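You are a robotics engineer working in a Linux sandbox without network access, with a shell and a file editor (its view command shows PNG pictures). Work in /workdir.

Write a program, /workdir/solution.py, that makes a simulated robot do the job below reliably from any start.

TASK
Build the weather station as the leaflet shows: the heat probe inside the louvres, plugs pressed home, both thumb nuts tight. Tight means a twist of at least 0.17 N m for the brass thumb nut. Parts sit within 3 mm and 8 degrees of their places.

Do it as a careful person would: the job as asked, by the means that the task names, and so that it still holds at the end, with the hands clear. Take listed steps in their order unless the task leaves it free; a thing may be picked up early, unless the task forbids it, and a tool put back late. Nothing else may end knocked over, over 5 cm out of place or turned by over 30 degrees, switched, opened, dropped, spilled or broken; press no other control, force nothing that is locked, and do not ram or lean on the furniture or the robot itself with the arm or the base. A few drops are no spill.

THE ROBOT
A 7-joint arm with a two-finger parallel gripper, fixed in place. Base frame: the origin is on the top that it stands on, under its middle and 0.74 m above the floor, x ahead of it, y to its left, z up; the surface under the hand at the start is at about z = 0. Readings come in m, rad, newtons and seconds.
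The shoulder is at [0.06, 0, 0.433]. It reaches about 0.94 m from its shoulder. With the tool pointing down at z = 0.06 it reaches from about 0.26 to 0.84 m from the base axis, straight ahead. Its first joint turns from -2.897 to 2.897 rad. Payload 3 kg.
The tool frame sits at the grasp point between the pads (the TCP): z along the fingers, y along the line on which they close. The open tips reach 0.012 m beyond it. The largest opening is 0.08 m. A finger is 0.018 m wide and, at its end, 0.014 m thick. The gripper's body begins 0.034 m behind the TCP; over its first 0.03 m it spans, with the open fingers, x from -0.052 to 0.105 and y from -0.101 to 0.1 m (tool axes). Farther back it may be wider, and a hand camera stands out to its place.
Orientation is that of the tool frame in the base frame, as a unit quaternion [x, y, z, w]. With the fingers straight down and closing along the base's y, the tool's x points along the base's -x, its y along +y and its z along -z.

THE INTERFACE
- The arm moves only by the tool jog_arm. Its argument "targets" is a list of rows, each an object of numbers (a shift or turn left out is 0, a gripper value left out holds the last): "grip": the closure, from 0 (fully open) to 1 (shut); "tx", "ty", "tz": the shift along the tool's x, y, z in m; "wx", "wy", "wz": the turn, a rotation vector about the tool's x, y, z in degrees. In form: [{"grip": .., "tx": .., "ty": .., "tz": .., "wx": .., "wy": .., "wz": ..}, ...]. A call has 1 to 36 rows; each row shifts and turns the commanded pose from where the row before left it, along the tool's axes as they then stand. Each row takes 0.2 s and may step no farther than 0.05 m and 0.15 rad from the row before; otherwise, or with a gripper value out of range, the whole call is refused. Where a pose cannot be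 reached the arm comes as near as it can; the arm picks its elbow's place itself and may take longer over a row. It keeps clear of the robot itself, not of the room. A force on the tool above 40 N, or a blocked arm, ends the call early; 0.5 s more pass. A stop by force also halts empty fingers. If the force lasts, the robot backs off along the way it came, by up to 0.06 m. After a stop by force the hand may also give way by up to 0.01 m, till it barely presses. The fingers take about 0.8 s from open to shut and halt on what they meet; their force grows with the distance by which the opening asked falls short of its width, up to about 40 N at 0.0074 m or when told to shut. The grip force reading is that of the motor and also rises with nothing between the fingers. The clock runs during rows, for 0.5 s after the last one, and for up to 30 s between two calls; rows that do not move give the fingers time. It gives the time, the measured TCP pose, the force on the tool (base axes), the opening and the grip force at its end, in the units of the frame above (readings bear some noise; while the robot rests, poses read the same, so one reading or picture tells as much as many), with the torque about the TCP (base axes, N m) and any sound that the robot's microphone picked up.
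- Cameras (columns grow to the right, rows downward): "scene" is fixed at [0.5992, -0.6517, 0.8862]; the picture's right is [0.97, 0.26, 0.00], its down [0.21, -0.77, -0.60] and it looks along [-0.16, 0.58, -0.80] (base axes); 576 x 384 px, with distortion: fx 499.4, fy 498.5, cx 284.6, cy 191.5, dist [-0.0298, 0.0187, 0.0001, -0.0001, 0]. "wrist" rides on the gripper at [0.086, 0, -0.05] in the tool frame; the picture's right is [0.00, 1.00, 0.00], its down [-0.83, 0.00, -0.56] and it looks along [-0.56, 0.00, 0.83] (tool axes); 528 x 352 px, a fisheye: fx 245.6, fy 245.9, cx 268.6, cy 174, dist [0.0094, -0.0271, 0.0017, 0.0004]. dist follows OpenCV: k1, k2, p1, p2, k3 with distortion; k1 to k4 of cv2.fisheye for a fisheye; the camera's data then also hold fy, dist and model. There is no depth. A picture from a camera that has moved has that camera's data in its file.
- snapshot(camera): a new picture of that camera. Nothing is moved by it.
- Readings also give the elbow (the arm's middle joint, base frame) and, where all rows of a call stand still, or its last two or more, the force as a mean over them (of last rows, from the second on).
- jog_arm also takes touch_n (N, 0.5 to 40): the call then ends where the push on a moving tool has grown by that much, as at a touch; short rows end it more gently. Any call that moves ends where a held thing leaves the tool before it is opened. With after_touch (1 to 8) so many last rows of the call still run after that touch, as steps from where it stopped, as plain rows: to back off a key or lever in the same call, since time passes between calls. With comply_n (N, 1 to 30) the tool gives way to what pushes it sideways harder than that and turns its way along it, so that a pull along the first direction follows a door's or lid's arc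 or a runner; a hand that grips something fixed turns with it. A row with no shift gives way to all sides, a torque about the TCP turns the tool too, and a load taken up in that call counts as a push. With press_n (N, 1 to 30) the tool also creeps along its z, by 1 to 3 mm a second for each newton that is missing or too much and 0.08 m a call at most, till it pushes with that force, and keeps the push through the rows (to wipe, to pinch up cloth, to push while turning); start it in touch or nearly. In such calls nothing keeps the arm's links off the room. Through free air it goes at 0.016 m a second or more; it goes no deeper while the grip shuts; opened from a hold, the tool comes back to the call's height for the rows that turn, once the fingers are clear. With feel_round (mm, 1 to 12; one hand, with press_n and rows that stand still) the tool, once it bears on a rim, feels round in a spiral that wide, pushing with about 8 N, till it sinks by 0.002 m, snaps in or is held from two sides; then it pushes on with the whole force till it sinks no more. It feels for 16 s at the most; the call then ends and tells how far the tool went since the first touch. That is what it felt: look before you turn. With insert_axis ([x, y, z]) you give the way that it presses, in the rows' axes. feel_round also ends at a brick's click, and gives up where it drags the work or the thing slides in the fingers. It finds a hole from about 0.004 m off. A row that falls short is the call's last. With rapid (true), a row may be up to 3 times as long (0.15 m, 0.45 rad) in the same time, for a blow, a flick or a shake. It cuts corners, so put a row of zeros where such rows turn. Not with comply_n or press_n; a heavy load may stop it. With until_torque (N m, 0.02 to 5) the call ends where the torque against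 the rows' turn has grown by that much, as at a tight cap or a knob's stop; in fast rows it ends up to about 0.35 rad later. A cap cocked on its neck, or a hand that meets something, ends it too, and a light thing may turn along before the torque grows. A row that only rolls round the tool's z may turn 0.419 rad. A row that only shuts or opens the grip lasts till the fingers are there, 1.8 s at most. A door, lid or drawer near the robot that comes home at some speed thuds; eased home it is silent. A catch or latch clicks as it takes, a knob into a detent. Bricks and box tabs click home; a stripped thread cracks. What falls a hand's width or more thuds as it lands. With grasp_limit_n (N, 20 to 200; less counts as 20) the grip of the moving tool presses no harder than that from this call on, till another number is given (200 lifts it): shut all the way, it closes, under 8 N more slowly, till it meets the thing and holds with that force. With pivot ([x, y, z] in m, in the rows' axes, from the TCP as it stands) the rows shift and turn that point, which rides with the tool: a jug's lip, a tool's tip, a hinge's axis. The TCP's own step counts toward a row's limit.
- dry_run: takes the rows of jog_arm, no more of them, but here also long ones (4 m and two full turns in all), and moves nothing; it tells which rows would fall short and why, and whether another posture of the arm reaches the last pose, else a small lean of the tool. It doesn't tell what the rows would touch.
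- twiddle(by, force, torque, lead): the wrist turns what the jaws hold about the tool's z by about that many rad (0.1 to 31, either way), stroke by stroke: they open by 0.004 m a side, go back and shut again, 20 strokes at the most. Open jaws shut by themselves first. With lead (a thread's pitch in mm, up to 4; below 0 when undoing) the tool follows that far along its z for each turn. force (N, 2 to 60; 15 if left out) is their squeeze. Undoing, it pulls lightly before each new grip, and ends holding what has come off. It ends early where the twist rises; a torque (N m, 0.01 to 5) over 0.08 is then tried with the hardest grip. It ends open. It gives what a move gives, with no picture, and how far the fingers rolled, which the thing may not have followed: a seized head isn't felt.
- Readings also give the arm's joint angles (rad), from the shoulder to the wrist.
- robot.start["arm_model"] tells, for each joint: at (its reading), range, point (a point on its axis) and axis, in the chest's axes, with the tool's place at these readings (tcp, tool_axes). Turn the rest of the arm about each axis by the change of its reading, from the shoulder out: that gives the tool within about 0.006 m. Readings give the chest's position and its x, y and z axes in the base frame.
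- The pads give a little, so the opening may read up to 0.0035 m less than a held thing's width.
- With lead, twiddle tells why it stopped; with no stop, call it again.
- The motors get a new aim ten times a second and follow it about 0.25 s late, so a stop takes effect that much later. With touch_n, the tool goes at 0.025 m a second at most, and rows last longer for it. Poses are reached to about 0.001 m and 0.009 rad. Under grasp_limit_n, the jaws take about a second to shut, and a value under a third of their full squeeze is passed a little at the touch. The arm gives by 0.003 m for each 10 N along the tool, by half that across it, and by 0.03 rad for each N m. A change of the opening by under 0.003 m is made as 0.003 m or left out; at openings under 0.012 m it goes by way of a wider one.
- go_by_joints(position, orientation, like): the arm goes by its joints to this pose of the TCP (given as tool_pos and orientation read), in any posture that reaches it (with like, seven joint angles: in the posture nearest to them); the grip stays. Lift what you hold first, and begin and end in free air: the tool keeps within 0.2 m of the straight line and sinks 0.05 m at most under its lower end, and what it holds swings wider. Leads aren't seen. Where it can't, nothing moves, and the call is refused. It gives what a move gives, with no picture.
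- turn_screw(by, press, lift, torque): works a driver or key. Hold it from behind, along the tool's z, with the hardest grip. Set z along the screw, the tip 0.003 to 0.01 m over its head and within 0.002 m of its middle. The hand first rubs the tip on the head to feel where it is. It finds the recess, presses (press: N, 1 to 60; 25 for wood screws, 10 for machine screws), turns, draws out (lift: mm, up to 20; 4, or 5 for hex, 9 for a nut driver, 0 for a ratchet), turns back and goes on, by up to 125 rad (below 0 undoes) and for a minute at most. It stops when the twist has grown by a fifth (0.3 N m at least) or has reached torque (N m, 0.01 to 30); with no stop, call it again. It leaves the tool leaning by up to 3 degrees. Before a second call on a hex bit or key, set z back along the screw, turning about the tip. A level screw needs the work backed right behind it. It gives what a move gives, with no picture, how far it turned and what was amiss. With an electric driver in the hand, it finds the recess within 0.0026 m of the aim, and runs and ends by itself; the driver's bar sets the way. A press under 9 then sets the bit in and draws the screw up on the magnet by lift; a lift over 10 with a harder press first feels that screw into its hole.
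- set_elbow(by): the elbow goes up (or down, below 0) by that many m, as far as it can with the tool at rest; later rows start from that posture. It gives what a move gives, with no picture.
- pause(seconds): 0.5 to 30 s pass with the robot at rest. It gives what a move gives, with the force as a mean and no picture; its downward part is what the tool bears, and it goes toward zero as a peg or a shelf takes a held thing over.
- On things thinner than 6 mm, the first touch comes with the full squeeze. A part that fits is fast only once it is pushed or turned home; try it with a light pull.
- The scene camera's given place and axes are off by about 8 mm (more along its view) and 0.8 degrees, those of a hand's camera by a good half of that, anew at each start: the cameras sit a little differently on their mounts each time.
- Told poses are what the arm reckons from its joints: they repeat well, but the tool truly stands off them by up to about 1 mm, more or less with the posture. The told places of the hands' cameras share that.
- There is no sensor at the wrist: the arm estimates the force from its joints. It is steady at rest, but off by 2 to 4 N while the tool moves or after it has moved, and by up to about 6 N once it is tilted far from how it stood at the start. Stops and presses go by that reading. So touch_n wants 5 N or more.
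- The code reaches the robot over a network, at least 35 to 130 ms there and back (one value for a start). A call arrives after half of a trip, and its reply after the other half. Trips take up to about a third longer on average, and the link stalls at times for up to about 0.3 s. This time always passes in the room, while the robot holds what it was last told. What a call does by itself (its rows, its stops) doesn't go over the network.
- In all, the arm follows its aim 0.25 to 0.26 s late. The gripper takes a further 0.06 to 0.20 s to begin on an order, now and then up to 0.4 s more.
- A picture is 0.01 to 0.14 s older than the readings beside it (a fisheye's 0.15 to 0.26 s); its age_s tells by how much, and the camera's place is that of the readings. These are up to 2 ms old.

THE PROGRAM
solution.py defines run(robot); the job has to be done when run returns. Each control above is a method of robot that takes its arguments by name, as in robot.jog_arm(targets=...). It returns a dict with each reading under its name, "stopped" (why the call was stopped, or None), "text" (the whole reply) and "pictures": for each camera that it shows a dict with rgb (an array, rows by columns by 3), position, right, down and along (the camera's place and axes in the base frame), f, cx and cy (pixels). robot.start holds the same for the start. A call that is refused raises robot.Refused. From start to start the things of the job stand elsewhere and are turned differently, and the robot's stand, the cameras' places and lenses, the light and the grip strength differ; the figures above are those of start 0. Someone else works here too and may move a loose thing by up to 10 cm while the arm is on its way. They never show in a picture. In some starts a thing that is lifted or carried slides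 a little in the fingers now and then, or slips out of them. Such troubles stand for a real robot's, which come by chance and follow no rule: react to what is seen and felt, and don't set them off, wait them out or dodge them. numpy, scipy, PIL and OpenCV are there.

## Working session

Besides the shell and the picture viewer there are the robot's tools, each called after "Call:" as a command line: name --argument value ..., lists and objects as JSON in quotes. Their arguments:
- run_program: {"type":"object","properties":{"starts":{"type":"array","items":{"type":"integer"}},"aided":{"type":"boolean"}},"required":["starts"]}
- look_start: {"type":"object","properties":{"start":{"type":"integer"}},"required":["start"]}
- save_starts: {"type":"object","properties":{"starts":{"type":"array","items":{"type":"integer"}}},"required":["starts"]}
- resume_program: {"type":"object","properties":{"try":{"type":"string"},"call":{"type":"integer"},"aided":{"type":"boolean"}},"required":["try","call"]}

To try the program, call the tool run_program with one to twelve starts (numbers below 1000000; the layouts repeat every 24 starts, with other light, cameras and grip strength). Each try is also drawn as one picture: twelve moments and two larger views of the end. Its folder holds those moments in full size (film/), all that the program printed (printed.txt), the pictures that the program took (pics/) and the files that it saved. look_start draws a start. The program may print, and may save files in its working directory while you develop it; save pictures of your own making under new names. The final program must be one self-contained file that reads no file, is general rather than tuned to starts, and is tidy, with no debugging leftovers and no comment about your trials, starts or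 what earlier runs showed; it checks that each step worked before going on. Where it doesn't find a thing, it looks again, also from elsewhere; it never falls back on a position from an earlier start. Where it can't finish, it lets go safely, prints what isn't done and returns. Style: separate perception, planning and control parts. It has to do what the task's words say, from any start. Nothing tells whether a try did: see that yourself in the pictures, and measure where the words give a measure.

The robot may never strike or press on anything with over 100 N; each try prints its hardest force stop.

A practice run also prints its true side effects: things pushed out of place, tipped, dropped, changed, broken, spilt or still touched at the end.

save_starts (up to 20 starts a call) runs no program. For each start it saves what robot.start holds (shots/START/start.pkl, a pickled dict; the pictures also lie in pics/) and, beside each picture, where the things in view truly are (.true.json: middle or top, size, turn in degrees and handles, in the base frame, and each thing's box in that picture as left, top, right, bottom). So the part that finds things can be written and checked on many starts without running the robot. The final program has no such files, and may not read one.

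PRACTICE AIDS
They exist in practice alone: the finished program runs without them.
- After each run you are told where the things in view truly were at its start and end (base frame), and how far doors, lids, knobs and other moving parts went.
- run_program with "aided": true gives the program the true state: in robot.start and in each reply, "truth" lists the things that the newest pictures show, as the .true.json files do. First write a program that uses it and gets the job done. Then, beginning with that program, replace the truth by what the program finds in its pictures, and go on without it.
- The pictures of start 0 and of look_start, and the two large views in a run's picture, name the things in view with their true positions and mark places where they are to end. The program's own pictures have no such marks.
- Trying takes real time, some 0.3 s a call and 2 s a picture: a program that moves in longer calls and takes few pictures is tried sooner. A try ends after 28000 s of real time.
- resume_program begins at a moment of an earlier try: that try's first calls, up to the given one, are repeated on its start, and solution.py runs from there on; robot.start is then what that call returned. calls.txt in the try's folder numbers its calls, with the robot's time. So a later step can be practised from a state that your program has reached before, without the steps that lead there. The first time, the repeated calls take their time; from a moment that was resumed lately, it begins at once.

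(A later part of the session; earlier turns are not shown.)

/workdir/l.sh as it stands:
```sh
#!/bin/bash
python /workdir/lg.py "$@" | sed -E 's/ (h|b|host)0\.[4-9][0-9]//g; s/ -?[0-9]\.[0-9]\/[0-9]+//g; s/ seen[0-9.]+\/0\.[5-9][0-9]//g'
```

Call:
run_program --starts '[124,125,127,137,143,145]'

```text
start 124: the program ran to its end; ended at 2049 s after 854 calls; force stops 4, the hardest at 40 N; side effects: none; picture: runs/020_start124/film.png
truly, at the start (base frame, m): purple cell pack middle [0.512, -0.351, 0.011], turned 134.0 degrees; screen louvre middle [0.214, 0.076, 0.014], turned -45.0 degrees; screen louvre middle [0.3, 0.158, 0.014], turned -156.0 degrees; screen louvre middle [0.404, 0.239, 0.011], turned 44.0 degrees; screen louvre middle [0.296, 0.001, 0.014], turned -130.0 degrees; screen louvre middle [0.408, 0.112, 0.014], turned 45.0 degrees; screen roof middle [0.516, 0.064, 0.021], turned -45.0 degrees; cup wheel middle [0.735, -0.184, 0.022], turned -148.0 degrees; wind vane middle [0.647, -0.139, 0.022], turned 91.0 degrees; heat probe middle [0.509, -0.233, 0.039], turned -45.0 degrees; smoke sniffer middle [0.417, -0.13, 0.019], turned 68.0 degrees; logger board middle [0.569, -0.18, 0.019], turned -45.0 degrees; radio module middle [0.597, -0.24, 0.013], turned -134.0 degrees; brass thumb nut middle [0.569, -0.296, 0.013], turned -137.0 degrees; brass thumb nut middle [0.284, -0.139, 0.007], turned 156.0 degrees; cross arm middle [0.615, -0.035, 0.037], turned -45.0 degrees
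truly, at the end (base frame, m): purple cell pack middle [0.505, -0.138, 0.027], turned -46.0 degrees; screen louvre middle [0.437, -0.033, 0.095], turned -46.0 degrees; screen louvre middle [0.437, -0.034, 0.05], turned 134.0 degrees; screen louvre middle [0.438, -0.033, 0.065], turned -46.0 degrees; screen louvre middle [0.437, -0.034, 0.08], turned 134.0 degrees; screen louvre middle [0.437, -0.033, 0.035], turned -46.0 degrees; screen roof middle [0.437, -0.033, 0.117], turned -46.0 degrees; cup wheel middle [0.398, -0.002, 0.181], turned -168.0 degrees; wind vane middle [0.472, -0.07, 0.182], turned -46.0 degrees; smoke sniffer middle [0.407, -0.063, 0.03], turned 42.0 degrees; logger board middle [0.478, -0.105, 0.03], turned -47.0 degrees; radio module middle [0.478, -0.105, 0.044], turned -48.0 degrees; brass thumb nut middle [0.413, -0.008, 0.125], turned -161.0 degrees; brass thumb nut middle [0.462, -0.06, 0.125], turned 119.0 degrees; cross arm middle [0.437, -0.033, 0.148], turned -46.0 degrees; stub aerial middle [0.519, -0.061, 0.059], turned -62.0 degrees
The weather station is built.

start 125: the program ran to its end; ended at 2909 s after 1121 calls; force stops 0; side effects: none; picture: runs/020_start125/film.png
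truly, at the start (base frame, m): purple cell pack middle [0.714, 0.008, 0.011], turned 175.0 degrees; screen louvre middle [0.197, 0.205, 0.014], turned 0.0 degrees; screen louvre middle [0.197, 0.3, 0.014], turned 0.0 degrees; screen louvre middle [0.197, 0.395, 0.014], turned 0.0 degrees; screen louvre middle [0.309, 0.23, 0.014], turned 90.0 degrees; screen louvre middle [0.309, 0.368, 0.014], turned 90.0 degrees; screen roof middle [0.42, 0.41, 0.021], turned 0.0 degrees; cup wheel middle [0.758, 0.486, 0.018], turned 72.0 degrees; wind vane middle [0.643, 0.327, 0.022], turned -7.0 degrees; heat probe middle [0.625, 0.195, 0.039], turned 0.0 degrees; smoke sniffer middle [0.803, 0.215, 0.019], turned -141.0 degrees; logger board middle [0.63, 0.275, 0.019], turned 0.0 degrees; radio module middle [0.671, 0.412, 0.014], turned 137.0 degrees; brass thumb nut middle [0.386, 0.172, 0.013], turned -42.0 degrees; brass thumb nut middle [0.365, 0.041, 0.007], turned -163.0 degrees; cross arm middle [0.56, 0.41, 0.037], turned 0.0 degrees
truly, at the end (base frame, m): purple cell pack middle [0.554, 0.262, 0.027], turned 3.0 degrees; screen louvre middle [0.431, 0.279, 0.08], turned 3.0 degrees; screen louvre middle [0.431, 0.279, 0.065], turned 3.0 degrees; screen louvre middle [0.431, 0.279, 0.035], turned 3.0 degrees; screen louvre middle [0.431, 0.279, 0.05], turned 3.0 degrees; screen louvre middle [0.431, 0.279, 0.095], turned 3.0 degrees; screen roof middle [0.431, 0.279, 0.117], turned 3.0 degrees; cup wheel middle [0.758, 0.488, 0.016], turned 67.0 degrees; wind vane middle [0.482, 0.281, 0.182], turned 3.0 degrees; smoke sniffer middle [0.433, 0.236, 0.03], turned -45.0 degrees; logger board middle [0.511, 0.263, 0.03], turned 3.0 degrees; radio module middle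 [0.511, 0.263, 0.044], turned -177.0 degrees; brass thumb nut middle [0.394, 0.278, 0.125], turned -124.0 degrees; brass thumb nut middle [0.466, 0.281, 0.125], turned -180.0 degrees; cross arm middle [0.431, 0.279, 0.148], turned 3.0 degrees; stub aerial middle [0.504, 0.323, 0.059], turned -13.0 degrees
Stopped, because there is no way to it.
Not done: cup wheel.

start 127: the program ran to its end; ended at 1598 s after 707 calls; force stops 0; side effects: none; picture: runs/020_start127/film.png
truly, at the start (base frame, m): purple cell pack middle [0.37, -0.317, 0.011], turned 164.0 degrees; screen louvre middle [0.21, -0.075, 0.008], turned -54.0 degrees; screen louvre middle [0.281, 0.144, 0.014], turned -45.0 degrees; screen louvre middle [0.347, 0.308, 0.011], turned 124.0 degrees; screen louvre middle [0.31, 0.015, 0.014], turned 45.0 degrees; screen louvre middle [0.42, 0.14, 0.014], turned 35.0 degrees; screen roof middle [0.516, 0.064, 0.021], turned -45.0 degrees; cup wheel middle [0.753, -0.232, 0.022], turned -132.0 degrees; wind vane middle [0.7, -0.103, 0.022], turned 48.0 degrees; heat probe middle [0.509, -0.233, 0.039], turned -45.0 degrees; smoke sniffer middle [0.631, -0.355, 0.019], turned 43.0 degrees; logger board middle [0.569, -0.18, 0.019], turned -45.0 degrees; radio module middle [0.558, -0.035, 0.014], turned -4.0 degrees; brass thumb nut middle [0.29, -0.172, 0.007], turned -167.0 degrees; brass thumb nut middle [0.383, -0.233, 0.007], turned 125.0 degrees; cross arm middle [0.615, -0.035, 0.037], turned -45.0 degrees
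truly, at the end (base frame, m): purple cell pack middle [0.506, -0.138, 0.027], turned -45.0 degrees; screen louvre middle [0.437, -0.035, 0.08], turned -45.0 degrees; screen louvre middle [0.437, -0.035, 0.065], turned -45.0 degrees; screen louvre middle [0.437, -0.035, 0.035], turned -45.0 degrees; screen louvre middle [0.436, -0.035, 0.095], turned -45.0 degrees; screen louvre middle [0.436, -0.035, 0.05], turned -45.0 degrees; screen roof middle [0.437, -0.035, 0.117], turned -45.0 degrees; cup wheel middle [0.405, 0.006, 0.181], turned 75.0 degrees; wind vane middle [0.472, -0.071, 0.182], turned -46.0 degrees; smoke sniffer middle [0.406, -0.065, 0.03], turned 145.0 degrees; logger board middle [0.478, -0.105, 0.03], turned -45.0 degrees; radio module middle [0.478, -0.106, 0.044], turned 135.0 degrees; brass thumb nut middle [0.462, -0.06, 0.125], turned 168.0 degrees; brass thumb nut middle [0.411, -0.009, 0.125], turned 72.0 degrees; cross arm middle [0.437, -0.035, 0.148], turned -45.0 degrees; stub aerial middle [0.518, -0.06, 0.059], turned -67.0 degrees
The weather station is built.

start 137: the program ran to its end; ended at 2153 s after 899 calls; force stops 0; side effects: none; picture: runs/020_start137/film.png
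truly, at the start (base frame, m): purple cell pack middle [0.258, -0.123, 0.011], turned -111.0 degrees; screen louvre middle [0.178, 0.112, 0.014], turned -45.0 degrees; screen louvre middle [0.245, 0.179, 0.014], turned -45.0 degrees; screen louvre middle [0.313, 0.246, 0.014], turned -45.0 degrees; screen louvre middle [0.275, 0.05, 0.014], turned 45.0 degrees; screen louvre middle [0.373, 0.148, 0.014], turned 45.0 degrees; screen roof middle [0.504, 0.081, 0.021], turned -125.0 degrees; cup wheel middle [0.776, -0.085, 0.016], turned 60.0 degrees; wind vane middle [0.582, -0.042, 0.022], turned 137.0 degrees; heat probe middle [0.474, -0.198, 0.039], turned -45.0 degrees; smoke sniffer middle [0.325, -0.069, 0.019], turned -51.0 degrees; logger board middle [0.582, -0.112, 0.018], turned 131.0 degrees; radio module middle [0.544, -0.096, 0.014], turned -45.0 degrees; brass thumb nut middle [0.186, -0.058, 0.007], turned -84.0 degrees; brass thumb nut middle [0.428, -0.228, 0.009], turned -136.0 degrees; cross arm middle [0.58, 0.0, 0.037], turned -45.0 degrees
truly, at the end (base frame, m): purple cell pack middle [0.47, -0.1, 0.027], turned -45.0 degrees; screen louvre middle [0.403, 0.003, 0.08], turned 134.0 degrees; screen louvre middle [0.403, 0.003, 0.05], turned -46.0 degrees; screen louvre middle [0.403, 0.003, 0.095], turned 134.0 degrees; screen louvre middle [0.403, 0.003, 0.065], turned -46.0 degrees; screen louvre middle [0.402, 0.003, 0.035], turned -46.0 degrees; screen roof middle [0.402, 0.004, 0.117], turned 134.0 degrees; cup wheel middle [0.362, 0.034, 0.182], turned -166.0 degrees; wind vane middle [0.437, -0.032, 0.182], turned -46.0 degrees; smoke sniffer middle [0.371, -0.027, 0.03], turned 170.0 degrees; logger board middle [0.444, -0.068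, 0.03], turned 134.0 degrees; radio module middle [0.444, -0.068, 0.044], turned -46.0 degrees; brass thumb nut middle [0.377, 0.029, 0.125], turned -133.0 degrees; brass thumb nut middle [0.427, -0.022, 0.125], turned 116.0 degrees; cross arm middle [0.402, 0.004, 0.148], turned -46.0 degrees; stub aerial middle [0.484, -0.023, 0.059], turned -63.0 degrees
The weather station is built.

start 143: the program ran to its end; ended at 3372 s after 1286 calls; force stops 1, the hardest at 40 N; side effects: none; picture: runs/020_start143/film.png
truly, at the start (base frame, m): purple cell pack middle [0.739, 0.141, 0.016], turned 29.0 degrees; screen louvre middle [0.247, 0.205, 0.014], turned 0.0 degrees; screen louvre middle [0.247, 0.3, 0.014], turned 0.0 degrees; screen louvre middle [0.241, 0.465, 0.014], turned 4.0 degrees; screen louvre middle [0.378, 0.132, 0.011], turned 103.0 degrees; screen louvre middle [0.359, 0.368, 0.014], turned 90.0 degrees; screen roof middle [0.47, 0.41, 0.021], turned 0.0 degrees; cup wheel middle [0.788, 0.411, 0.022], turned 0.0 degrees; wind vane middle [0.707, 0.374, 0.022], turned 90.0 degrees; heat probe middle [0.675, 0.195, 0.039], turned 0.0 degrees; smoke sniffer middle [0.825, 0.237, 0.019], turned -165.0 degrees; logger board middle [0.666, 0.328, 0.018], turned 17.0 degrees; radio module middle [0.7, 0.27, 0.015], turned 97.0 degrees; brass thumb nut middle [0.686, 0.141, 0.008], turned 60.0 degrees; brass thumb nut middle [0.594, 0.141, 0.01], turned -99.0 degrees; cross arm middle [0.61, 0.41, 0.037], turned 0.0 degrees
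truly, at the end (base frame, m): purple cell pack middle [0.738, 0.138, 0.015], turned 29.0 degrees; screen louvre middle [0.247, 0.205, 0.014], turned 0.0 degrees; screen louvre middle [0.247, 0.3, 0.014], turned 0.0 degrees; screen louvre middle [0.241, 0.465, 0.014], turned 4.0 degrees; screen louvre middle [0.378, 0.132, 0.011], turned 103.0 degrees; screen louvre middle [0.359, 0.368, 0.014], turned 90.0 degrees; screen roof middle [0.47, 0.41, 0.021], turned 0.0 degrees; cup wheel middle [0.788, 0.411, 0.022], turned 0.0 degrees; wind vane middle [0.707, 0.374, 0.022], turned 90.0 degrees; heat probe middle [0.675, 0.195, 0.039], turned 0.0 degrees; smoke sniffer middle [0.525, 0.025, 0.01], turned -28.0 degrees; logger board middle [0.666, 0.328, 0.018], turned 17.0 degrees; radio module middle [0.699, 0.269, 0.015], turned 99.0 degrees; brass thumb nut middle [0.686, 0.141, 0.008], turned 60.0 degrees; brass thumb nut middle [0.595, 0.142, 0.009], turned -103.0 degrees; cross arm middle [0.61, 0.41, 0.037], turned 0.0 degrees
Stopped, because there is no way to it.
Not done: smoke sniffer, heat probe, logger board, cell pack, radio module, screen louvre, screen louvre, screen louvre, screen louvre, screen louvre, screen roof, thumb nut, thumb nut, solar panel, stub aerial, cross arm, wind vane, cup wheel.

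start 145: the program ran to its end; ended at 1746 s after 727 calls; force stops 3, the hardest at 40 N; side effects: none; picture: runs/020_start145/film.png
truly, at the start (base frame, m): purple cell pack middle [0.703, 0.146, 0.016], turned 60.0 degrees; screen louvre middle [0.197, 0.205, 0.014], turned 0.0 degrees; screen louvre middle [0.197, 0.3, 0.014], turned 0.0 degrees; screen louvre middle [0.151, 0.476, 0.009], turned -161.0 degrees; screen louvre middle [0.31, 0.136, 0.011], turned 72.0 degrees; screen louvre middle [0.309, 0.368, 0.014], turned 90.0 degrees; screen roof middle [0.42, 0.41, 0.021], turned 0.0 degrees; cup wheel middle [0.747, 0.387, 0.022], turned 146.0 degrees; wind vane middle [0.657, 0.374, 0.022], turned 90.0 degrees; heat probe middle [0.625, 0.195, 0.039], turned 0.0 degrees; smoke sniffer middle [0.582, 0.117, 0.013], turned 105.0 degrees; logger board middle [0.63, 0.275, 0.019], turned 0.0 degrees; radio module middle [0.622, 0.327, 0.014], turned 76.0 degrees; brass thumb nut middle [0.492, 0.141, 0.008], turned 46.0 degrees; brass thumb nut middle [0.444, 0.056, 0.007], turned 156.0 degrees; cross arm middle [0.56, 0.41, 0.037], turned 0.0 degrees
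truly, at the end (base frame, m): purple cell pack middle [0.557, 0.261, 0.027], turned 0.0 degrees; screen louvre middle [0.435, 0.286, 0.095], turned 180.0 degrees; screen louvre middle [0.435, 0.285, 0.05], turned 0.0 degrees; screen louvre middle [0.434, 0.286, 0.08], turned 0.0 degrees; screen louvre middle [0.435, 0.285, 0.065], turned 0.0 degrees; screen louvre middle [0.435, 0.285, 0.035], turned 0.0 degrees; screen roof middle [0.435, 0.286, 0.117], turned 0.0 degrees; cup wheel middle [0.397, 0.288, 0.182], turned -1.0 degrees; wind vane middle [0.485, 0.286, 0.182], turned -1.0 degrees; smoke sniffer middle [0.435, 0.243, 0.03], turned 141.0 degrees; logger board middle [0.515, 0.265, 0.03], turned 180.0 degrees; radio module middle [0.515, 0.265, 0.044], turned -1.0 degrees; brass thumb nut middle [0.399, 0.286, 0.125], turned -6.0 degrees; brass thumb nut middle [0.471, 0.285, 0.125], turned 103.0 degrees; cross arm middle [0.435, 0.286, 0.148], turned -1.0 degrees; stub aerial middle [0.511, 0.325, 0.059], turned -16.0 degrees
The weather station is built.
```

```bash
cd /workdir; cp -r src bak/src_020; ./l.sh 20 125 17 17 5000; echo ------; ./l.sh 20 143 0 0 7000
```

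```text
#1047 2536s == 17 cup wheel real 5402 cpu 731: plan 0; !!there is no way to it #1047
    plan 0; !!there is no way to it #1047
    b[8]0.58 plan 0; !!there is no way to it #1053
    plan 0; !!there is no way to it #1053
    b[8]0.58 plan 0; !!there is no way to it #1059
    plan 0; !!there is no way to it #1059
    b[8]0.58 plan 0; !!there is no way to it #1077
    plan 0; !!there is no way to it #1077
    b[8]0.58 plan 0; !!there is no way to it #1083
    plan 0; !!there is no way to it #1083
    b[8]0.57 plan 0; !!there is no way to it #1089
    plan 0; !!there is no way to it #1089
    b[8]0.58 plan 0; !!there is no way to it #1107
    plan 0; !!there is no way to it #1107
    b[8]0.58 plan 0; !!there is no way to it #1113
    plan 0; !!there is no way to it #1113
    b[8]0.58 plan 0; !!there is no way to it #1119
    plan 0; !!there is no way to it #1119
    END real 5991 cpu 974;
------
#25 46s == 0 smoke sniffer real 452 cpu 137: plan 82; take(c1.5 w19 l20 p20) h0.36 P(-0.7,0.2,10.7) FEEL stopped stopped in row 8: the force on the tool passed its limit at 40 N (the readi; P(-0.7,8.1,6.0) P(-0.7,0.2,8.5) FEEL P(-17.9,-7.5,-5.4)t15 P(1.1,-1.6,5.4)(1.0,-1.9,-2.3) !!it did not sit right #85
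    plan 260; take(c0.8 w19 l-10 p-10) seen0.39/0.28 search(smoke  0.51) search(smoke  0.59) !!it was not where it had been #101
    b[8]0.55 plan 7; take(c19.3 w24 l20 p111) seen0.56/0.46 seen0.66/0.48 set down 90.51 1.51 20.00; search(smoke  0.52) search(smoke  0.50) search(smoke  0.57) search(smoke  0.49) search(smoke  0.31) search(smoke  0.17) search(smoke  0.42) search(smoke  0.57) search(smoke  0.46) search(smoke  0.09) search(smoke  0.20) search(smoke  0.37) search(smoke  0.01) search(smoke  0.31) search(smoke  0.20) search(smoke  0.19) !!it lay awkwardly #216
    search(smoke  0.18) search(smoke  0.22) search(smoke  0.16) search(smoke  0.56) search(smoke  0.45) search(smoke  0.36) search(smoke  0.22) search(smoke  0.03) search(smoke  0.58) search(smoke  0.50) search(smoke  0.65) search(smoke  0.47) search(smoke  0.24) search(smoke  0.33) search(smoke  0.23) !!it was not found #303
    b[8]0.60 search(smoke  0.37) search(smoke  0.38) search(smoke  0.63) search(smoke  0.50) search(smoke  0.39) search(smoke  0.12) search(smoke  0.40) search(smoke  0.22) search(smoke  0.39) search(smoke  0.06) search(smoke  0.59) search(smoke  0.49) search(smoke  0.24) elbow [-0.44 1.28 0.84 1.26 -0.86 0.73 -0.39] [0.3739, -0.08, 0.4712]; elbow [-0.14 1.08 0.37 1.31 -0.18 0.57 -0.71] [0.376, -0.0151, 0.5152] [-0.2 -0.2 0.1 -0.3 -0.1 -0.1]; search(smoke  0.20) search(smoke  0.11) !!it was not found #397
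    search(smoke  0.19) search(smoke  0.06) search(smoke  0.60) search(smoke  0.46) search(smoke  0.22) search(smoke  0.40) search(smoke  0.35) search(smoke  0.00) search(smoke  0.63) search(smoke  0.51) plan 196; elbow [1.02 0.77 -0.81 2.46 -0.29 -0.05 1.63] [0.2459, 0.192, 0.621]; elbow [0.98 0.74 -0.82 2.44 -0.61 -0.03 1.89] [0.252, 0.1791, 0.6271] [0.1 -0. -0.1 0. 0. 0.]; take(c4.8 w19 l-30 p60) h0.30 P(0.3,-0.2,5.0)(-0.0,-0.4,-2.4) -3.2/-0 -4.3/-1 !!it did not sit right #489
    b[8]0.55 find(smoke sniffer 0.43) find(radio module 0.53) find(smoke sniffer 0.43) find(radio module 0.53) search(smoke  0.22) search(smoke  0.49) search(smoke  0.36) search(smoke  0.31) search(smoke  0.46) search(smoke  0.25) search(smoke  0.17) search(smoke  0.14) elbow [-0.4 0.27 0.85 2.63 0.03 0.56 0.74] [0.2112, 0.003, 0.7232]; elbow [-0.08 0.21 0.56 2.63 0.22 0.57 0.61] [0.1959, 0.0341, 0.728] [-0. 0.1 -0.1 0. 0. 0.]; search(smoke  0.31) search(smoke  0.36) search(smoke  0.18) search(smoke  0.38) search(smoke  0.04) elbow [-0.64 0.2 0.95 2.74 0.1 0.53 0.68] [0.188, -0.012, 0.7329]; elbow [-0.64 0.2 0.95 2.74 0.1 0.53 0.68] [0.188, -0.012, 0.7329] [0. 0. 0. 0. 0. 0.]; elbow [-0.39 0.53 0.8 2.31 -0.44 1.13 0.28] [0.275, -0.024, 0.678]; elbow [-0.07 0.41 0.49 2.32 -0.25 1.07 0.14] [0.255, 0.026, 0.694] [0. 0.6 0.4 0. 0. 0.]; search(smoke  0.29) search(smoke  0.28) search(smoke  0.38) search(smoke  0.22) search(smoke  0.51) search(smoke  0.49) search(smoke  0.05) elbow [-0.03 0.71 0.91 2.16 -0.98 0.81 -0.44] [0.306, 0.058, 0.6402]; elbow [0.37 0.5 0.5 2.21 -0.61 0.62 -0.66] [0.247, 0.1137, 0.6749] [-0.1 -0. -0.1 -0.1 -0.1 -0.]; search(smoke  0.09) search(smoke  0.33) search(smoke  0.20) search(smoke  0.22) search(smoke  0.10) search(smoke  0.17) !!it was not found #663
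    search(smoke  0.25) search(smoke  0.22) search(smoke  0.19) search(smoke  0.39) search(smoke  0.51) search(smoke  0.22) search(smoke  0.03) search(smoke  0.17) search(smoke  0.34) search(smoke  0.40) search(smoke  0.36) search(smoke  0.41) search(smoke  0.18) plan 2; take(c20.8 w19 l45 p140) seen0.69/0.47 seen0.72/0.43 h0.33 set down 101.00 1.58 40.00; search(smoke  0.58) search(smoke  0.50) search(smoke  0.49) search(smoke  0.39) search(smoke  0.07) search(smoke  0.33) elbow [-0.48 0.29 0.92 2.63 -0.04 0.57 0.79] [0.214, -0.0071, 0.721]; elbow [-0.3 0.24 0.76 2.63 0.1 0.57 0.69] [0.2041, 0.0149, 0.7261] [0. -0.1 -0.1 0. 0. 0.]; search(smoke  0.54) search(smoke  0.49) search(smoke  0.07) search(smoke  0.21) search(smoke  0.39) search(smoke  0.21) search(smoke  0.50) elbow [0.06 0.64 0.82 2.18 -0.88 0.75 -0.49] [0.2901, 0.074, 0.6531]; elbow [0.42 0.48 0.45 2.21 -0.56 0.6 -0.69] [0.2401, 0.1201, 0.6781] [0.3 0.1 -0.5 -0.1 -0.1 -0.]; search(smoke  0.34) search(smoke  0.18) !!it lay awkwardly #844
    b[8]0.58 search(smoke  0.44) search(smoke  0.25) search(smoke  0.57) search(smoke  0.54) plan 8; elbow [-1.22 0.88 0.9 2.49 -0.59 0.33 -1.44] [0.2162, -0.2379, 0.5939]; elbow [-0.36 0.47 0.33 2.44 0.95 0.47 -2.54] [0.269, -0.0501, 0.6792] [-0.3 -0. 0.5 -0.1 0.3 0.1]; take(c4.4 w19 l-30 p60) seen0.71/0.48 set down 84.66 2.12 10.00; search(smoke  0.52) search(smoke  0.50) search(smoke  0.38) search(smoke  0.42) search(smoke  0.55) search(smoke  0.27) search(smoke  0.36) search(smoke  0.49) search(smoke  0.06) search(smoke  0.23) search(smoke  0.37) search(smoke  0.17) search(smoke  0.54) search(smoke  0.22) search(smoke  0.15) !!it could not be put in as it was held #985
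    plan 196; take(c4.5 w19 l-30 p60) h0.38 P(-0.2,0.2,5.0)(-0.3,0.6,-1.5) !!it did not sit right #1027
    b[8]0.56 plan 208; take(c1.1 w19 l-10 p-10) seen0.36/0.29 search(smoke  0.55) search(smoke  0.73) !!it was not where it had been #1049
    plan 128; take(c18.0 w19 l1 p-90) set down 86.38 0.44 10.00; search(smoke  0.54) search(smoke  0.50) search(smoke  0.51) search(smoke  0.43) search(smoke  0.35) search(smoke  0.08) search(smoke  0.36) search(smoke  0.46) search(smoke  0.00) search(smoke  0.10) search(smoke  0.16) search(smoke  0.30) search(smoke  0.05) search(smoke  0.52) search(smoke  0.31) search(smoke  0.18) !!it lay awkwardly #1159
    b[8]0.60 find(smoke sniffer 0.38) find(radio module 0.52) find(smoke sniffer 0.38) find(radio module 0.52) search(smoke  0.53) search(smoke  0.50) search(smoke  0.54) search(smoke  0.54) search(smoke  0.38) search(smoke  0.30) search(smoke  0.64) search(smoke  0.50) elbow [-0.54 0.33 0.96 2.63 -0.12 0.56 0.85] [0.2201, -0.017, 0.7171]; elbow [-0.4 0.27 0.85 2.63 0. 0.55 0.76] [0.2109, 0.0031, 0.723] [0. 0.1 0. -0.1 0. -0.]; search(smoke  0.38) elbow [-0.37 0.27 0.91 2.62 -0.84 0.69 -0.31] [0.2091, 0.012, 0.7229]; elbow [-0.18 0.22 0.73 2.63 -0.76 0.64 -0.37] [0.1969, 0.031, 0.728] [0. -0.1 0. 0. 0. 0.]; search(smoke  0.07) search(smoke  0.24) search(smoke  0.38) search(smoke  0.05) search(smoke  0.52) sea ...(7342)
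```

```bash
cd /workdir && cat src/s4_plan.py
```

```text
# ======================================================================================
# Planning
# ======================================================================================

DOWN = np.diag([-1.0, 1, -1, 1])
PAD_MIDDLE, FINGERTIP = 2.5 * MM, 12 * MM
FAR = 20 * MM
RELEASE = 7 * MM
SLIDE_COST = 1 / (40 * MM)


class Setback(Exception):
    """A step has not worked; the job may try it again."""


def lean_of(tool):
    return np.pi - tilt_of(tool)


def split_turn(tool):
    """The tool's heading if it pointed straight down, and the least turn that leans it from there."""
    lean = turn_onto(-Z, tool[:3, 2])
    return heading_of(inverse(lean) @ tool @ DOWN), rotvec_of(lean)


def even_steps(poses, length, angle):
    """The way through the poses, without the first one, in steps no longer than these."""
    steps = []
    for a, b in zip(poses, poses[1:]):
        count = int(max(norm(b[:3, 3] - a[:3, 3]) / length, angle_between(a, b) / angle)) + 1
        steps += [blend(a, b, (k + 1) / count) for k in range(count)]
    return steps


class Kinematics:
    """The arm's chain of joints, used to foresee whether and how comfortably poses are reached."""

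    def __init__(self, start):
        model, chest = start["arm_model"], np.array(start["chest position"])
        self.zero, self.limits = np.array(model["at"]), np.array(model["range"]).T
        self.points, self.axes = np.array(model["point"]) + chest, unit(model["axis"])
        self.tool = shift(model["tcp"] + chest)
        self.tool[:3, :3] = Rotation.from_matrix(np.transpose(model["tool_axes"])).as_matrix()
        self.shoulder = self.points[0]
        self.twists = np.zeros((7, 4, 4))
        self.twists[:, :3, :3] = np.cross(np.eye(3), self.axes[:, None])
        self.twists[:, :3, 3] = np.cross(self.points, self.axes)

    def forward(self, joints):
        """For rows of joint angles: the tool's pose, and a point on each joint's axis and its direction."""
        angles = (joints - self.zero)[..., None, None]
        links = np.eye(4) + np.sin(angles) * self.twists + (1 - np.cos(angles)) * (self.twists @ self.twists)
        for joint in range(1, 7):
            links[:, joint] = links[:, joint - 1] @ links[:, joint]
        turned_points, axes = (np.einsum("njab,jb->nja", links[..., :3, :3], rows) for rows in (self.points, self.axes))
        return links[:, 6] @ self.tool, turned_points + links[..., :3, 3], axes

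    def solve(self, tools, joints, rounds):
        """Moves rows of joint angles the shortest way to the poses; gives them and how far they fall short."""
        low, high = np.clip(joints, *(self.limits[0] + [[0], [0.06]])), np.clip(joints, *(self.limits[1] - [[0.06], [0]]))
        for _ in range(rounds):
            poses, points, axes = self.forward(joints)
            turns = Rotation.from_matrix(tools[:, :3, :3] @ poses[:, :3, :3].transpose(0, 2, 1)).as_rotvec()
            errors = np.hstack([tools[:, :3, 3] - poses[:, :3, 3], 0.3 * turns])
            if norm(errors).max() < 0.3 * MM:
                break
            rates = np.concatenate([np.cross(axes, poses[:, None, :3, 3] - points), 0.3 * axes], 2)
            steps = (rates @ np.linalg.solve(rates.transpose(0, 2, 1) @ rates + 5e-4 * np.eye(6), errors[..., None]))[..., 0]
            steps *= 0.3 / np.maximum(np.abs(steps).max(1, keepdims=True), 0.3)
            joints = np.clip(joints + steps, low, high)
        return joints, norm(errors)

    def bearing(self, point):
        return np.arctan2(point[1] - self.shoulder[1], point[0] - self.shoulder[0])

    def distance(self, point):
        return norm(point[:2] - self.shoulder[:2])

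    def roll(self, tool, joints=None):
        """How far the wrist is wound in this pose: with these joint angles, or else within the last joint's range."""
        about = self.limits[:, 6].mean() if joints is None else joints[6] + joints[4] * np.cos(joints[5])
        return about + wrap(self.bearing(tool[:3, 3]) - split_turn(tool)[0] - about)

    def postures(self, tools):
        """The natural joint angles for these poses, and how far they fall short."""
        seeds = [[self.bearing(tool[:3, 3]), 0.4, 0, 2.2, 0, 0.6, self.roll(tool)] for tool in tools]
        return self.solve(np.array(tools), np.clip(seeds, *(self.limits + [[0.06], [-0.06]])), 50)

    def is_cramped(self, joints):
        """Whether a joint is near its end, or the wrist has folded over."""
        return np.abs(joints - self.limits).min() < 0.2 or (abs(joints[4]) > 1.2 and joints[5] < 0.2)

    def strains(self, tools, room):
        """For each pose how awkward it is to reach; infinite if it is out of reach."""
        joints, short = self.postures(tools)
        margins = np.minimum(joints - self.limits[0], self.limits[1] - joints)
        stretch = np.exp((0.55 - joints[:, 3]) / 0.15)
        strain = 2 * (np.exp(-margins / 0.14).sum(1) + stretch) + 0.1 * (joints[:, 2] ** 2 + joints[:, 4] ** 2)
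        return np.where((short < MM) & self.forearm_clear(joints, room), strain + 0.02 * joints[:, 6] ** 2, np.inf)

    def forearm_clear(self, joints, room):
        points = self.forward(joints)[1]
        beads = points[:, 5, None] + np.linspace(0, 1, 7)[:, None] * (points[:, 3] - points[:, 5])[:, None]
        return np.minimum(room.tree.query(beads, distance_upper_bound=0.1)[0], beads[..., 2]).min(1) > 0.085

    def follow(self, tools, joints, room):
        """The posture in which the arm ends if it passes through these poses from this posture, or None if it cannot."""
        postures = [joints[None]]
        for tool in tools:
            joints, short = self.solve(tool[None], postures[-1], 25)
            if short[0] > MM:
                return None
            postures.append(joints)
        return joints[0] if self.forearm_clear(np.vstack(postures)[len(postures) // 4:], room).all() else None


class Room:
    """The things that the hand and its load have to keep clear of."""

    def __init__(self, mat, things):
        self.mat = mat
        self.points = np.vstack([apply(thing.pose, thing.shape.cloud) for thing in things])
        self.tree = cKDTree(self.points)
        self.columns = np.float32(self.points.T.copy())

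    def gaps(self, shape, pose):
        """How far each solid of a shape in this pose is from the things and the ground, up to FAR."""
        def within(columns, corners):
            low, high = np.float32(corners.min(0) - FAR), np.float32(corners.max(0) + FAR)
            for axis in (2, 1, 0):
                columns = columns.compress((columns[axis] > low[axis]) & (columns[axis] < high[axis]), 1)
            return columns

        back, on_mat = np.float32(inverse(pose)), inverse(self.mat.pose) @ pose
        near = within(back[:3, :3] @ self.columns + back[:3, 3:], shape.corners)
        most = min(WALL_Y - apply(on_mat, shape.corners)[:, 1].max(), FAR)
        return np.array([min(solid.distance(within(near, solid.corners).T).min(initial=most) if near.size else most,
                             heights_over_ground(apply(on_mat, solid.corners), 3 * MM).min())
                         for solid in shape.solids])

    def clearance(self, tool, gap, held=None):
        least = self.gaps(hand_shape(round(gap / MM)), tool).min()
        return min(least, self.gaps(held.shape, tool @ held.pose).min()) if held else least

    def lets_through(self, tools, gap, held, margin):
        return all(self.clearance(tool, gap, held) > margin for tool in even_steps(tools, 15 * MM, 0.15))

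    def crowding(self, tool, gap, way, margin=0.8 * MM):
        """What it costs to bring the hand to this pose from that way; infinite if it cannot keep the margin."""
        hand, gaps = hand_shape(round(gap / MM)), FAR
        for back in (0, 10, 25, 50):
            gaps = np.minimum(gaps, self.gaps(hand, shift(way * back * MM) @ tool))
            if gaps.min() < margin:
                return np.inf
        return 1.5 * np.exp(-gaps[:6].min() / (2 * MM)) + 3 * np.exp(-gaps[6:].min() / (4 * MM))

    def shortfall(self, tool, gap, height):
        """How far over this pose the hand has to halt when it comes down from that height."""
        while height > 0:
            free = self.clearance(shift(Z * height) @ tool, gap) - 3.5 * MM
            if free < 0.7 * MM:
                break
            height -= free
        return max(height, 0)

    def free_spots(self, kinematics):
        """Places on the mat and in front of it, the roomiest and handiest first."""
        spots = apply(self.mat.pose, [(x, y, MAT_TOP * (y > -0.2)) for x in np.arange(-0.27, 0.28, 0.03)
                                      for y in (-0.29, -0.26, -0.23, -0.1, -0.07, -0.04, 0, 0.04, 0.08)])
        space = cKDTree(self.points[:, :2]).query(spots[:, :2])[0]
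        return spots[np.argsort(0.3 * np.abs(norm(spots[:, :2] - kinematics.shoulder[:2]) - 0.48) - np.minimum(space, 0.13))]


@dataclass(frozen=True, eq=False)
class Grasp:
    """The tool's pose in a part's frame, and the part's width between the pads.  In a rough grasp the part may swivel."""
    tool: np.ndarray
    width: float
    cost: float
    rough: bool = False


@dataclass(frozen=True, eq=False)
class Take:
    """A way to take a part, how far the fingers open for it, and the seat that it is bound for, if any."""
    part: Thing
    grasp: Grasp
    opening: float
    cost: float
    seat: Seat = None

    @property
    def tool(self):
        return self.part.pose @ self.grasp.tool


def fit_in_hand(kind, tool, width):
    """What it costs that a part held in this way comes close to the hand; infinite if it meets more than the pads."""
    cloud = apply(inverse(tool), kind.shape.cloud)
    gaps = np.min([[solid.distance(cloud).min() for solid in hand_shape(width + spare).solids[:10]] for spare in (1.4, 12)], 0)
    return np.exp(-gaps[2:].min() / (3 * MM)) if gaps[:2].min() > 0.3 * MM and gaps[2:].min() > 2 * MM else np.inf


@lru_cache(maxsize=None)
def grasps_of(kind):
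    """All proper ways to hold a part.  From the side it may also be held by the fingertips, as it must be when it lies."""
    grasps, fits = [], {}
    for pinch in kind.pinches:
        for heading, flip, pitch in itertools.product(pinch.headings, (-90, 90), pinch.pitches):
            for back in (0, 3.5, 7) if abs(pitch) > 40 else (0,):
                tool = (shift(np.array(pinch.point) * MM) @ turn(X * pinch.slope * DEG) @ turn(Z * (heading + flip) * DEG)
                        @ turn(Y * pitch * DEG) @ DOWN @ shift(0, 0, -PAD_MIDDLE - back * MM))
                alike = pinch, pitch, back, (heading + flip) % (360 if any(pinch.point[:2]) else 360 // kind.symmetry)
                if alike not in fits:
                    fits[alike] = fit_in_hand(kind, tool, pinch.width)
                grasps.append(Grasp(tool, pinch.width * MM, pinch.cost + back / 10 + fits[alike]))
    return [grasp for grasp in grasps if grasp.cost < np.inf]


def rough_grasps(part):
    """Ways to pinch a part anyhow, just to get it out of a cramped spot."""
    grasps, offsets = [], (0, -30, 30) if part.shape.radius > 50 * MM else (0,)
    for offset, heading, roll, pitch, back in itertools.product(offsets, range(0, 360, 20), (-20, 0, 20), (-20, 0, 20, 40), (6, 10)):
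        tool = (inverse(part.pose) @ shift(apply(part.pose, part.kind.middle + X * offset * MM))
                @ turn(Z * (heading_of(part.pose) + heading * DEG)) @ turn(X * roll * DEG) @ turn(Y * pitch * DEG)
                @ DOWN @ shift(0, 0, -back * MM))
        x, y, z = apply(inverse(tool), part.shape.cloud).T
        between = y[(np.abs(x) < 10 * MM) & (z < FINGERTIP + MM)]
        low, high = between.min(initial=0), between.max(initial=0)
        tool, width = tool @ shift(0, (low + high) / 2, 0), int((high - low) / MM) + 1
        if 5 < width < 68:
            grasps.append(Grasp(tool, width * MM, width / 8 + back / 8 + fit_in_hand(part.kind, tool, width), True))
    return [grasp for grasp in grasps if grasp.cost < np.inf]


def centred(held, grasp):
    """Where a part comes to lie between the pads when they shut."""
    axis, pinch = held.pose[:3, :3] @ grasp.tool[:3, 1], apply(held.pose @ grasp.tool, Z * PAD_MIDDLE)
    return held.at(shift(pinch * [1, 0, 1]) @ turn_onto(axis, Y) @ shift(-pinch) @ held.pose)


def lean_cost(tool):
    """A leaning tool is worse than an upright one, above all with the camera on its low side."""
    return 0.3 * (lean_of(tool) / (30 * DEG)) ** 2 + 2.5 * min(tool[2, 0], 0) ** 2


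def pose_costs(pairs, rate, room, kinematics):
    """For pairs of a tool pose and a gap: their rating plus the arm's effort.  Equal pairs are worked out once."""
    keys = [np.int32(np.round(np.r_[tool.ravel(), gap] * 2000 + 0.123)).tobytes() for tool, gap in pairs]
    unique = {key: pair for key, pair in zip(keys, pairs) if lean_of(pair[0]) < 92 * DEG}
    costs = {key: rate(*pair) for key, pair in unique.items()}
    free = [key for key in unique if costs[key] < np.inf]
    for key, strain in zip(free, kinematics.strains([unique[key][0] for key in free], room) if free else ()):
        costs[key] += strain + lean_cost(unique[key][0])
    return np.array([costs.get(key, np.inf) for key in keys])


def plan_takes(part, room, kinematics, rough=False):
    """The ways in which the part can be taken where it lies."""
    grasps, takes = rough_grasps(part) if rough else grasps_of(part.kind), []
    for spare, extra in ((12 * MM, 0), (6 * MM, 0.4)):
        costs = pose_costs([(part.pose @ grasp.tool, grasp.width + spare) for grasp in grasps],
                           lambda tool, gap: room.crowding(tool, gap, -tool[:3, 2]), room, kinematics)
        takes += [Take(part, grasp, grasp.width + spare, grasp.cost + cost + extra)
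                  for grasp, cost in zip(grasps, costs) if cost < np.inf]
    return takes


def seating_costs(seat, pairs, room, kinematics, margin=0.8 * MM):
    """For pairs of a tool pose and a gap, what it costs to let a part go there.  Louvres may slide down the rods."""
    def rate(tool, gap):
        if seat.kind is not LOUVRE:
            return room.crowding(tool, gap, Z, margin)
        height = room.shortfall(tool, gap, (seat.entry + 25) * MM)
        return height * SLIDE_COST if height < (seat.entry - 22) * MM - 4 * margin else np.inf

    return pose_costs(pairs, rate, room, kinematics)


def plan_transfers(takes, seat, goals, room, kinematics):
    """Those takes after which the part can be brought into one of the goal poses, with the cost of that added."""
    pairs = [(goal @ take.grasp.tool, take.grasp.width + RELEASE) for take in takes for goal in goals]
    costs = seating_costs(seat, pairs, room, kinematics).reshape(-1, len(goals)).min(1)
    return [replace(take, cost=take.cost + cost, seat=seat) for take, cost in zip(takes, costs) if cost < np.inf]


def least_transfer_cost(seat, goals, room, kinematics):
    """What a transfer to this seat would cost if the part stood upright in a handy place."""
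    takes = [Take(None, grasp, 0, grasp.cost + lean_cost(grasp.tool)) for grasp in grasps_of(seat.kind)]
    return min((take.cost for take in plan_transfers(takes, seat, goals, room, kinematics)), default=0)


def layings(held, gap):
    """Costs and tool poses for letting a held part go over the origin: low, and so that it comes to lie well upright."""
    options, (starts, finals) = [], held.kind.topples
    for pitch in range(-40, 91, 10):
        tool = turn(Y * pitch * DEG) @ DOWN
        part = held.at(tool @ held.pose)
        foot = apply(part.pose, part.shape.corners)[:, 2].min()
        fall = max(foot + 4 * MM - apply(tool, hand_shape(round(gap / MM)).corners)[:, 2].min(), 1.5 * MM)
        ends = finals[starts @ part.pose[2, :3] > np.cos(12 * DEG)]
        tilt, swing = np.arccos(ends[:, 2]).mean(), np.arccos(0.999 * ends @ part.pose[2, :3]).mean()
        cost = (4 * tilt + swing) / (30 * DEG) + fall / (5 * MM) + lean_cost(tool)
        options.append((cost, shift(*-part.centre[:2], fall - foot) @ tool))
    return options


def plan_tumbles(takes):
    """The takes, with the cost of laying the part down well added."""
    def least_cost(take):
        return min(cost for cost, _ in layings(take.part.at(inverse(take.grasp.tool)), take.grasp.width + RELEASE))

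    return [replace(take, cost=take.cost + least_cost(take)) for take in takes]


def plan_set_downs(held, gap, room, kinematics):
    """Tool poses for laying the held part on a free spot, best first.  Should it topple, its top is to be within reach."""
    def at_top(tool):
        part = held.at(tool @ held.pose)
        return shift(part.centre + Z * 15 * MM) @ turn(Z * np.arctan2(*part.pose[1::-1, 2])) @ turn(Y * 30 * DEG) @ DOWN

    def costs_of(tools):
        return pose_costs([(tool, gap) for tool in tools], lambda tool, gap: room.crowding(tool, gap, Z), room, kinematics)

    options = [(cost, turn(Z * heading * DEG) @ tool) for cost, tool in layings(held, gap) for heading in range(0, 360, 30)]
    for spot in room.free_spots(kinematics)[:30:3]:
        tools = [shift(spot) @ tool for _, tool in options]
        costs = [cost for cost, _ in options] + costs_of(tools) + np.minimum(costs_of(map(at_top, tools)), 3)
        yield from (tools[k] for k in np.argsort(costs)[:4] if costs[k] < np.inf)


def plan_presses(part, room, kinematics):
    """Tool poses in which the shut fingers bear on the top of a part that stands in its socket, best first."""
    heights = np.arange(0, 0.1, 0.5 * MM)
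    top = heights[part.shape.distance(heights[:, None] * Z) < 0].max()
    tools = [part.pose @ shift(Z * top) @ turn(Z * heading * DEG) @ turn(Y * pitch * DEG) @ DOWN @ shift(-Z * FINGERTIP)
             for heading in range(0, 360, 30) for pitch in (-12, 0, 12, 25)]
    costs = pose_costs([(tool, 0) for tool in tools], lambda tool, gap: room.crowding(tool, gap, Z), room, kinematics)
    return [tools[k] for k in np.argsort(costs) if costs[k] < np.inf]


def plan_way_out(tool, gap, held, room):
    """The direction in which the hand best gets clear: straight up, or else back along itself."""
    def space(way):
        return sum(min(room.clearance(shift(way * back * MM) @ tool, gap, held), 2 * MM) for back in range(4, 45, 8))

    ways = [Z, unit(Z - tool[:3, 2]), -tool[:3, 2]]
    return ways[np.argmax([space(way) for way in ways] - np.array([0, 3, 4]) * MM)]


def plan_route(start, end, joints, gaps, held, room, kinematics):
    """Poses that lead from start to end with hand and load in the clear, or None.

    From the first of these poses on, the fingers may go from the first gap to the second.
    """
    def clear(poses, margin, gap=max(gaps)):
        return room.lets_through(poses, gap, held, margin)

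    def reachable(poses):
        return kinematics.follow(even_steps(poses, 50 * MM, 0.25), joints, room) is not None

    def raised(tool, height, slant):
        distance = kinematics.distance(tool[:3, 3])
        rise = max(height - tool[2, 3], 0)
        outward = np.clip(np.clip(distance, 0.22 + 0.08 * slant, 0.8 - 0.08 * slant) - distance, -slant * rise, slant * rise)
        return shift(turn(Z * kinematics.bearing(tool[:3, 3]))[:3, :3] @ [outward, 0, rise]) @ tool

    def swing(a, b):
        ends = [np.r_[kinematics.bearing(tool[:3, 3]), kinematics.distance(tool[:3, 3]), tool[2, 3],
                      kinematics.roll(tool, posture), split_turn(tool)[1]] for tool, posture in ((a, joints), (b, None))]
        return [shift(kinematics.shoulder * [1, 1, 0] + [distance * np.cos(bearing), distance * np.sin(bearing), z])
                @ turn(lean) @ turn(Z * (bearing - roll)) @ DOWN for bearing, distance, z, roll, *lean
                in np.linspace(*ends, 2 + int(np.abs(ends[1] - ends[0])[[0, 3]] @ [3, 1]))]

    margins = [min(room.clearance(pose, gap, held) - MM, 12 * MM) for pose, gap in zip((start, end), gaps)]
    if margins[1] < 0:
        return None
    if norm(end[:3, 3] - start[:3, 3]) < 0.12 and angle_between(start, end) < 0.7:
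        if clear([start, end], max(min(margins), 0)) and reachable([start, end]):
            return [start, end]
    for slants, height in itertools.product(((1, 1), (2, 1), (1, 2), (2, 2)), np.arange(0.09, 0.42, 0.025)):
        up, over = raised(start, height, slants[0]), raised(end, height, slants[1])
        if clear([start, up], min(margins[0], 3 * MM), gaps[0]) and clear([over, end], min(margins[1], 3 * MM), gaps[1]):
            way = swing(up, over)
            if clear(way, 15 * MM) and reachable([start] + way + [end]):
                return way + [end]
    return None


def plan_escape(start, joints, gap, held, room, kinematics):
    """Poses along which the joints turn evenly from a cramped posture to an easy one, or None."""
    margin = min(room.clearance(start, gap, held) - MM, 6 * MM)
    for swing, height, distance, roll in itertools.product((0, 0.5, -0.5), (0.28, 0.4, 0.2), (0.42, 0.34, 0.55), (0, 1)):
        over = shift(kinematics.shoulder * [1, 1, 0]) @ turn(Z * (kinematics.bearing(start[:3, 3]) + swing))
        end = over @ shift(distance, 0, height) @ turn(-Z * roll * kinematics.roll(start, joints)) @ DOWN
        way = kinematics.forward(np.linspace(joints, kinematics.postures([end])[0][0], 16))[0]
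        way = list(way @ inverse(way[0]) @ start)
        posture = kinematics.follow(way[1:], joints, room)
        if posture is not None and not kinematics.is_cramped(posture) and room.lets_through(way, gap, held, margin):
            return way[1:]
    return None


def viewpoint(camera, target, heading, dip, distance):
    """The tool pose from which the camera looks at the target along this heading, so steeply down."""
    along = np.array([np.cos(heading) * np.cos(dip), np.sin(heading) * np.cos(dip), -np.sin(dip)])
    right = np.array([-np.sin(heading), np.cos(heading), 0])
    eye = shift(target - along * distance)
    eye[:3, :3] = np.c_[right, np.cross(along, right), along]
    return eye @ inverse(camera.mount)


def plan_views(camera, target, swing, dip, distance, room, kinematics):
    """Free and reachable tool poses near the wanted view, best first.  The swing counts from the arm's bearing."""
    changes = np.array(list(itertools.product((0, -25, 25), (0, -12, 12, -24, 24, 36), (0, 0.04, 0.09, 0.16))))
    tools = [viewpoint(camera, target, kinematics.bearing(target) + (swing + more_swing) * DEG,
                       (dip + more_dip) * DEG, distance + more) for more_swing, more_dip, more in changes]
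    costs = kinematics.strains(tools, room) + np.abs(changes) @ [0.012, 0.015, 8]
    return (tools[k] for k in np.argsort(costs) if costs[k] < np.inf and room.clearance(tools[k], 0.08) > 18 * MM)
```

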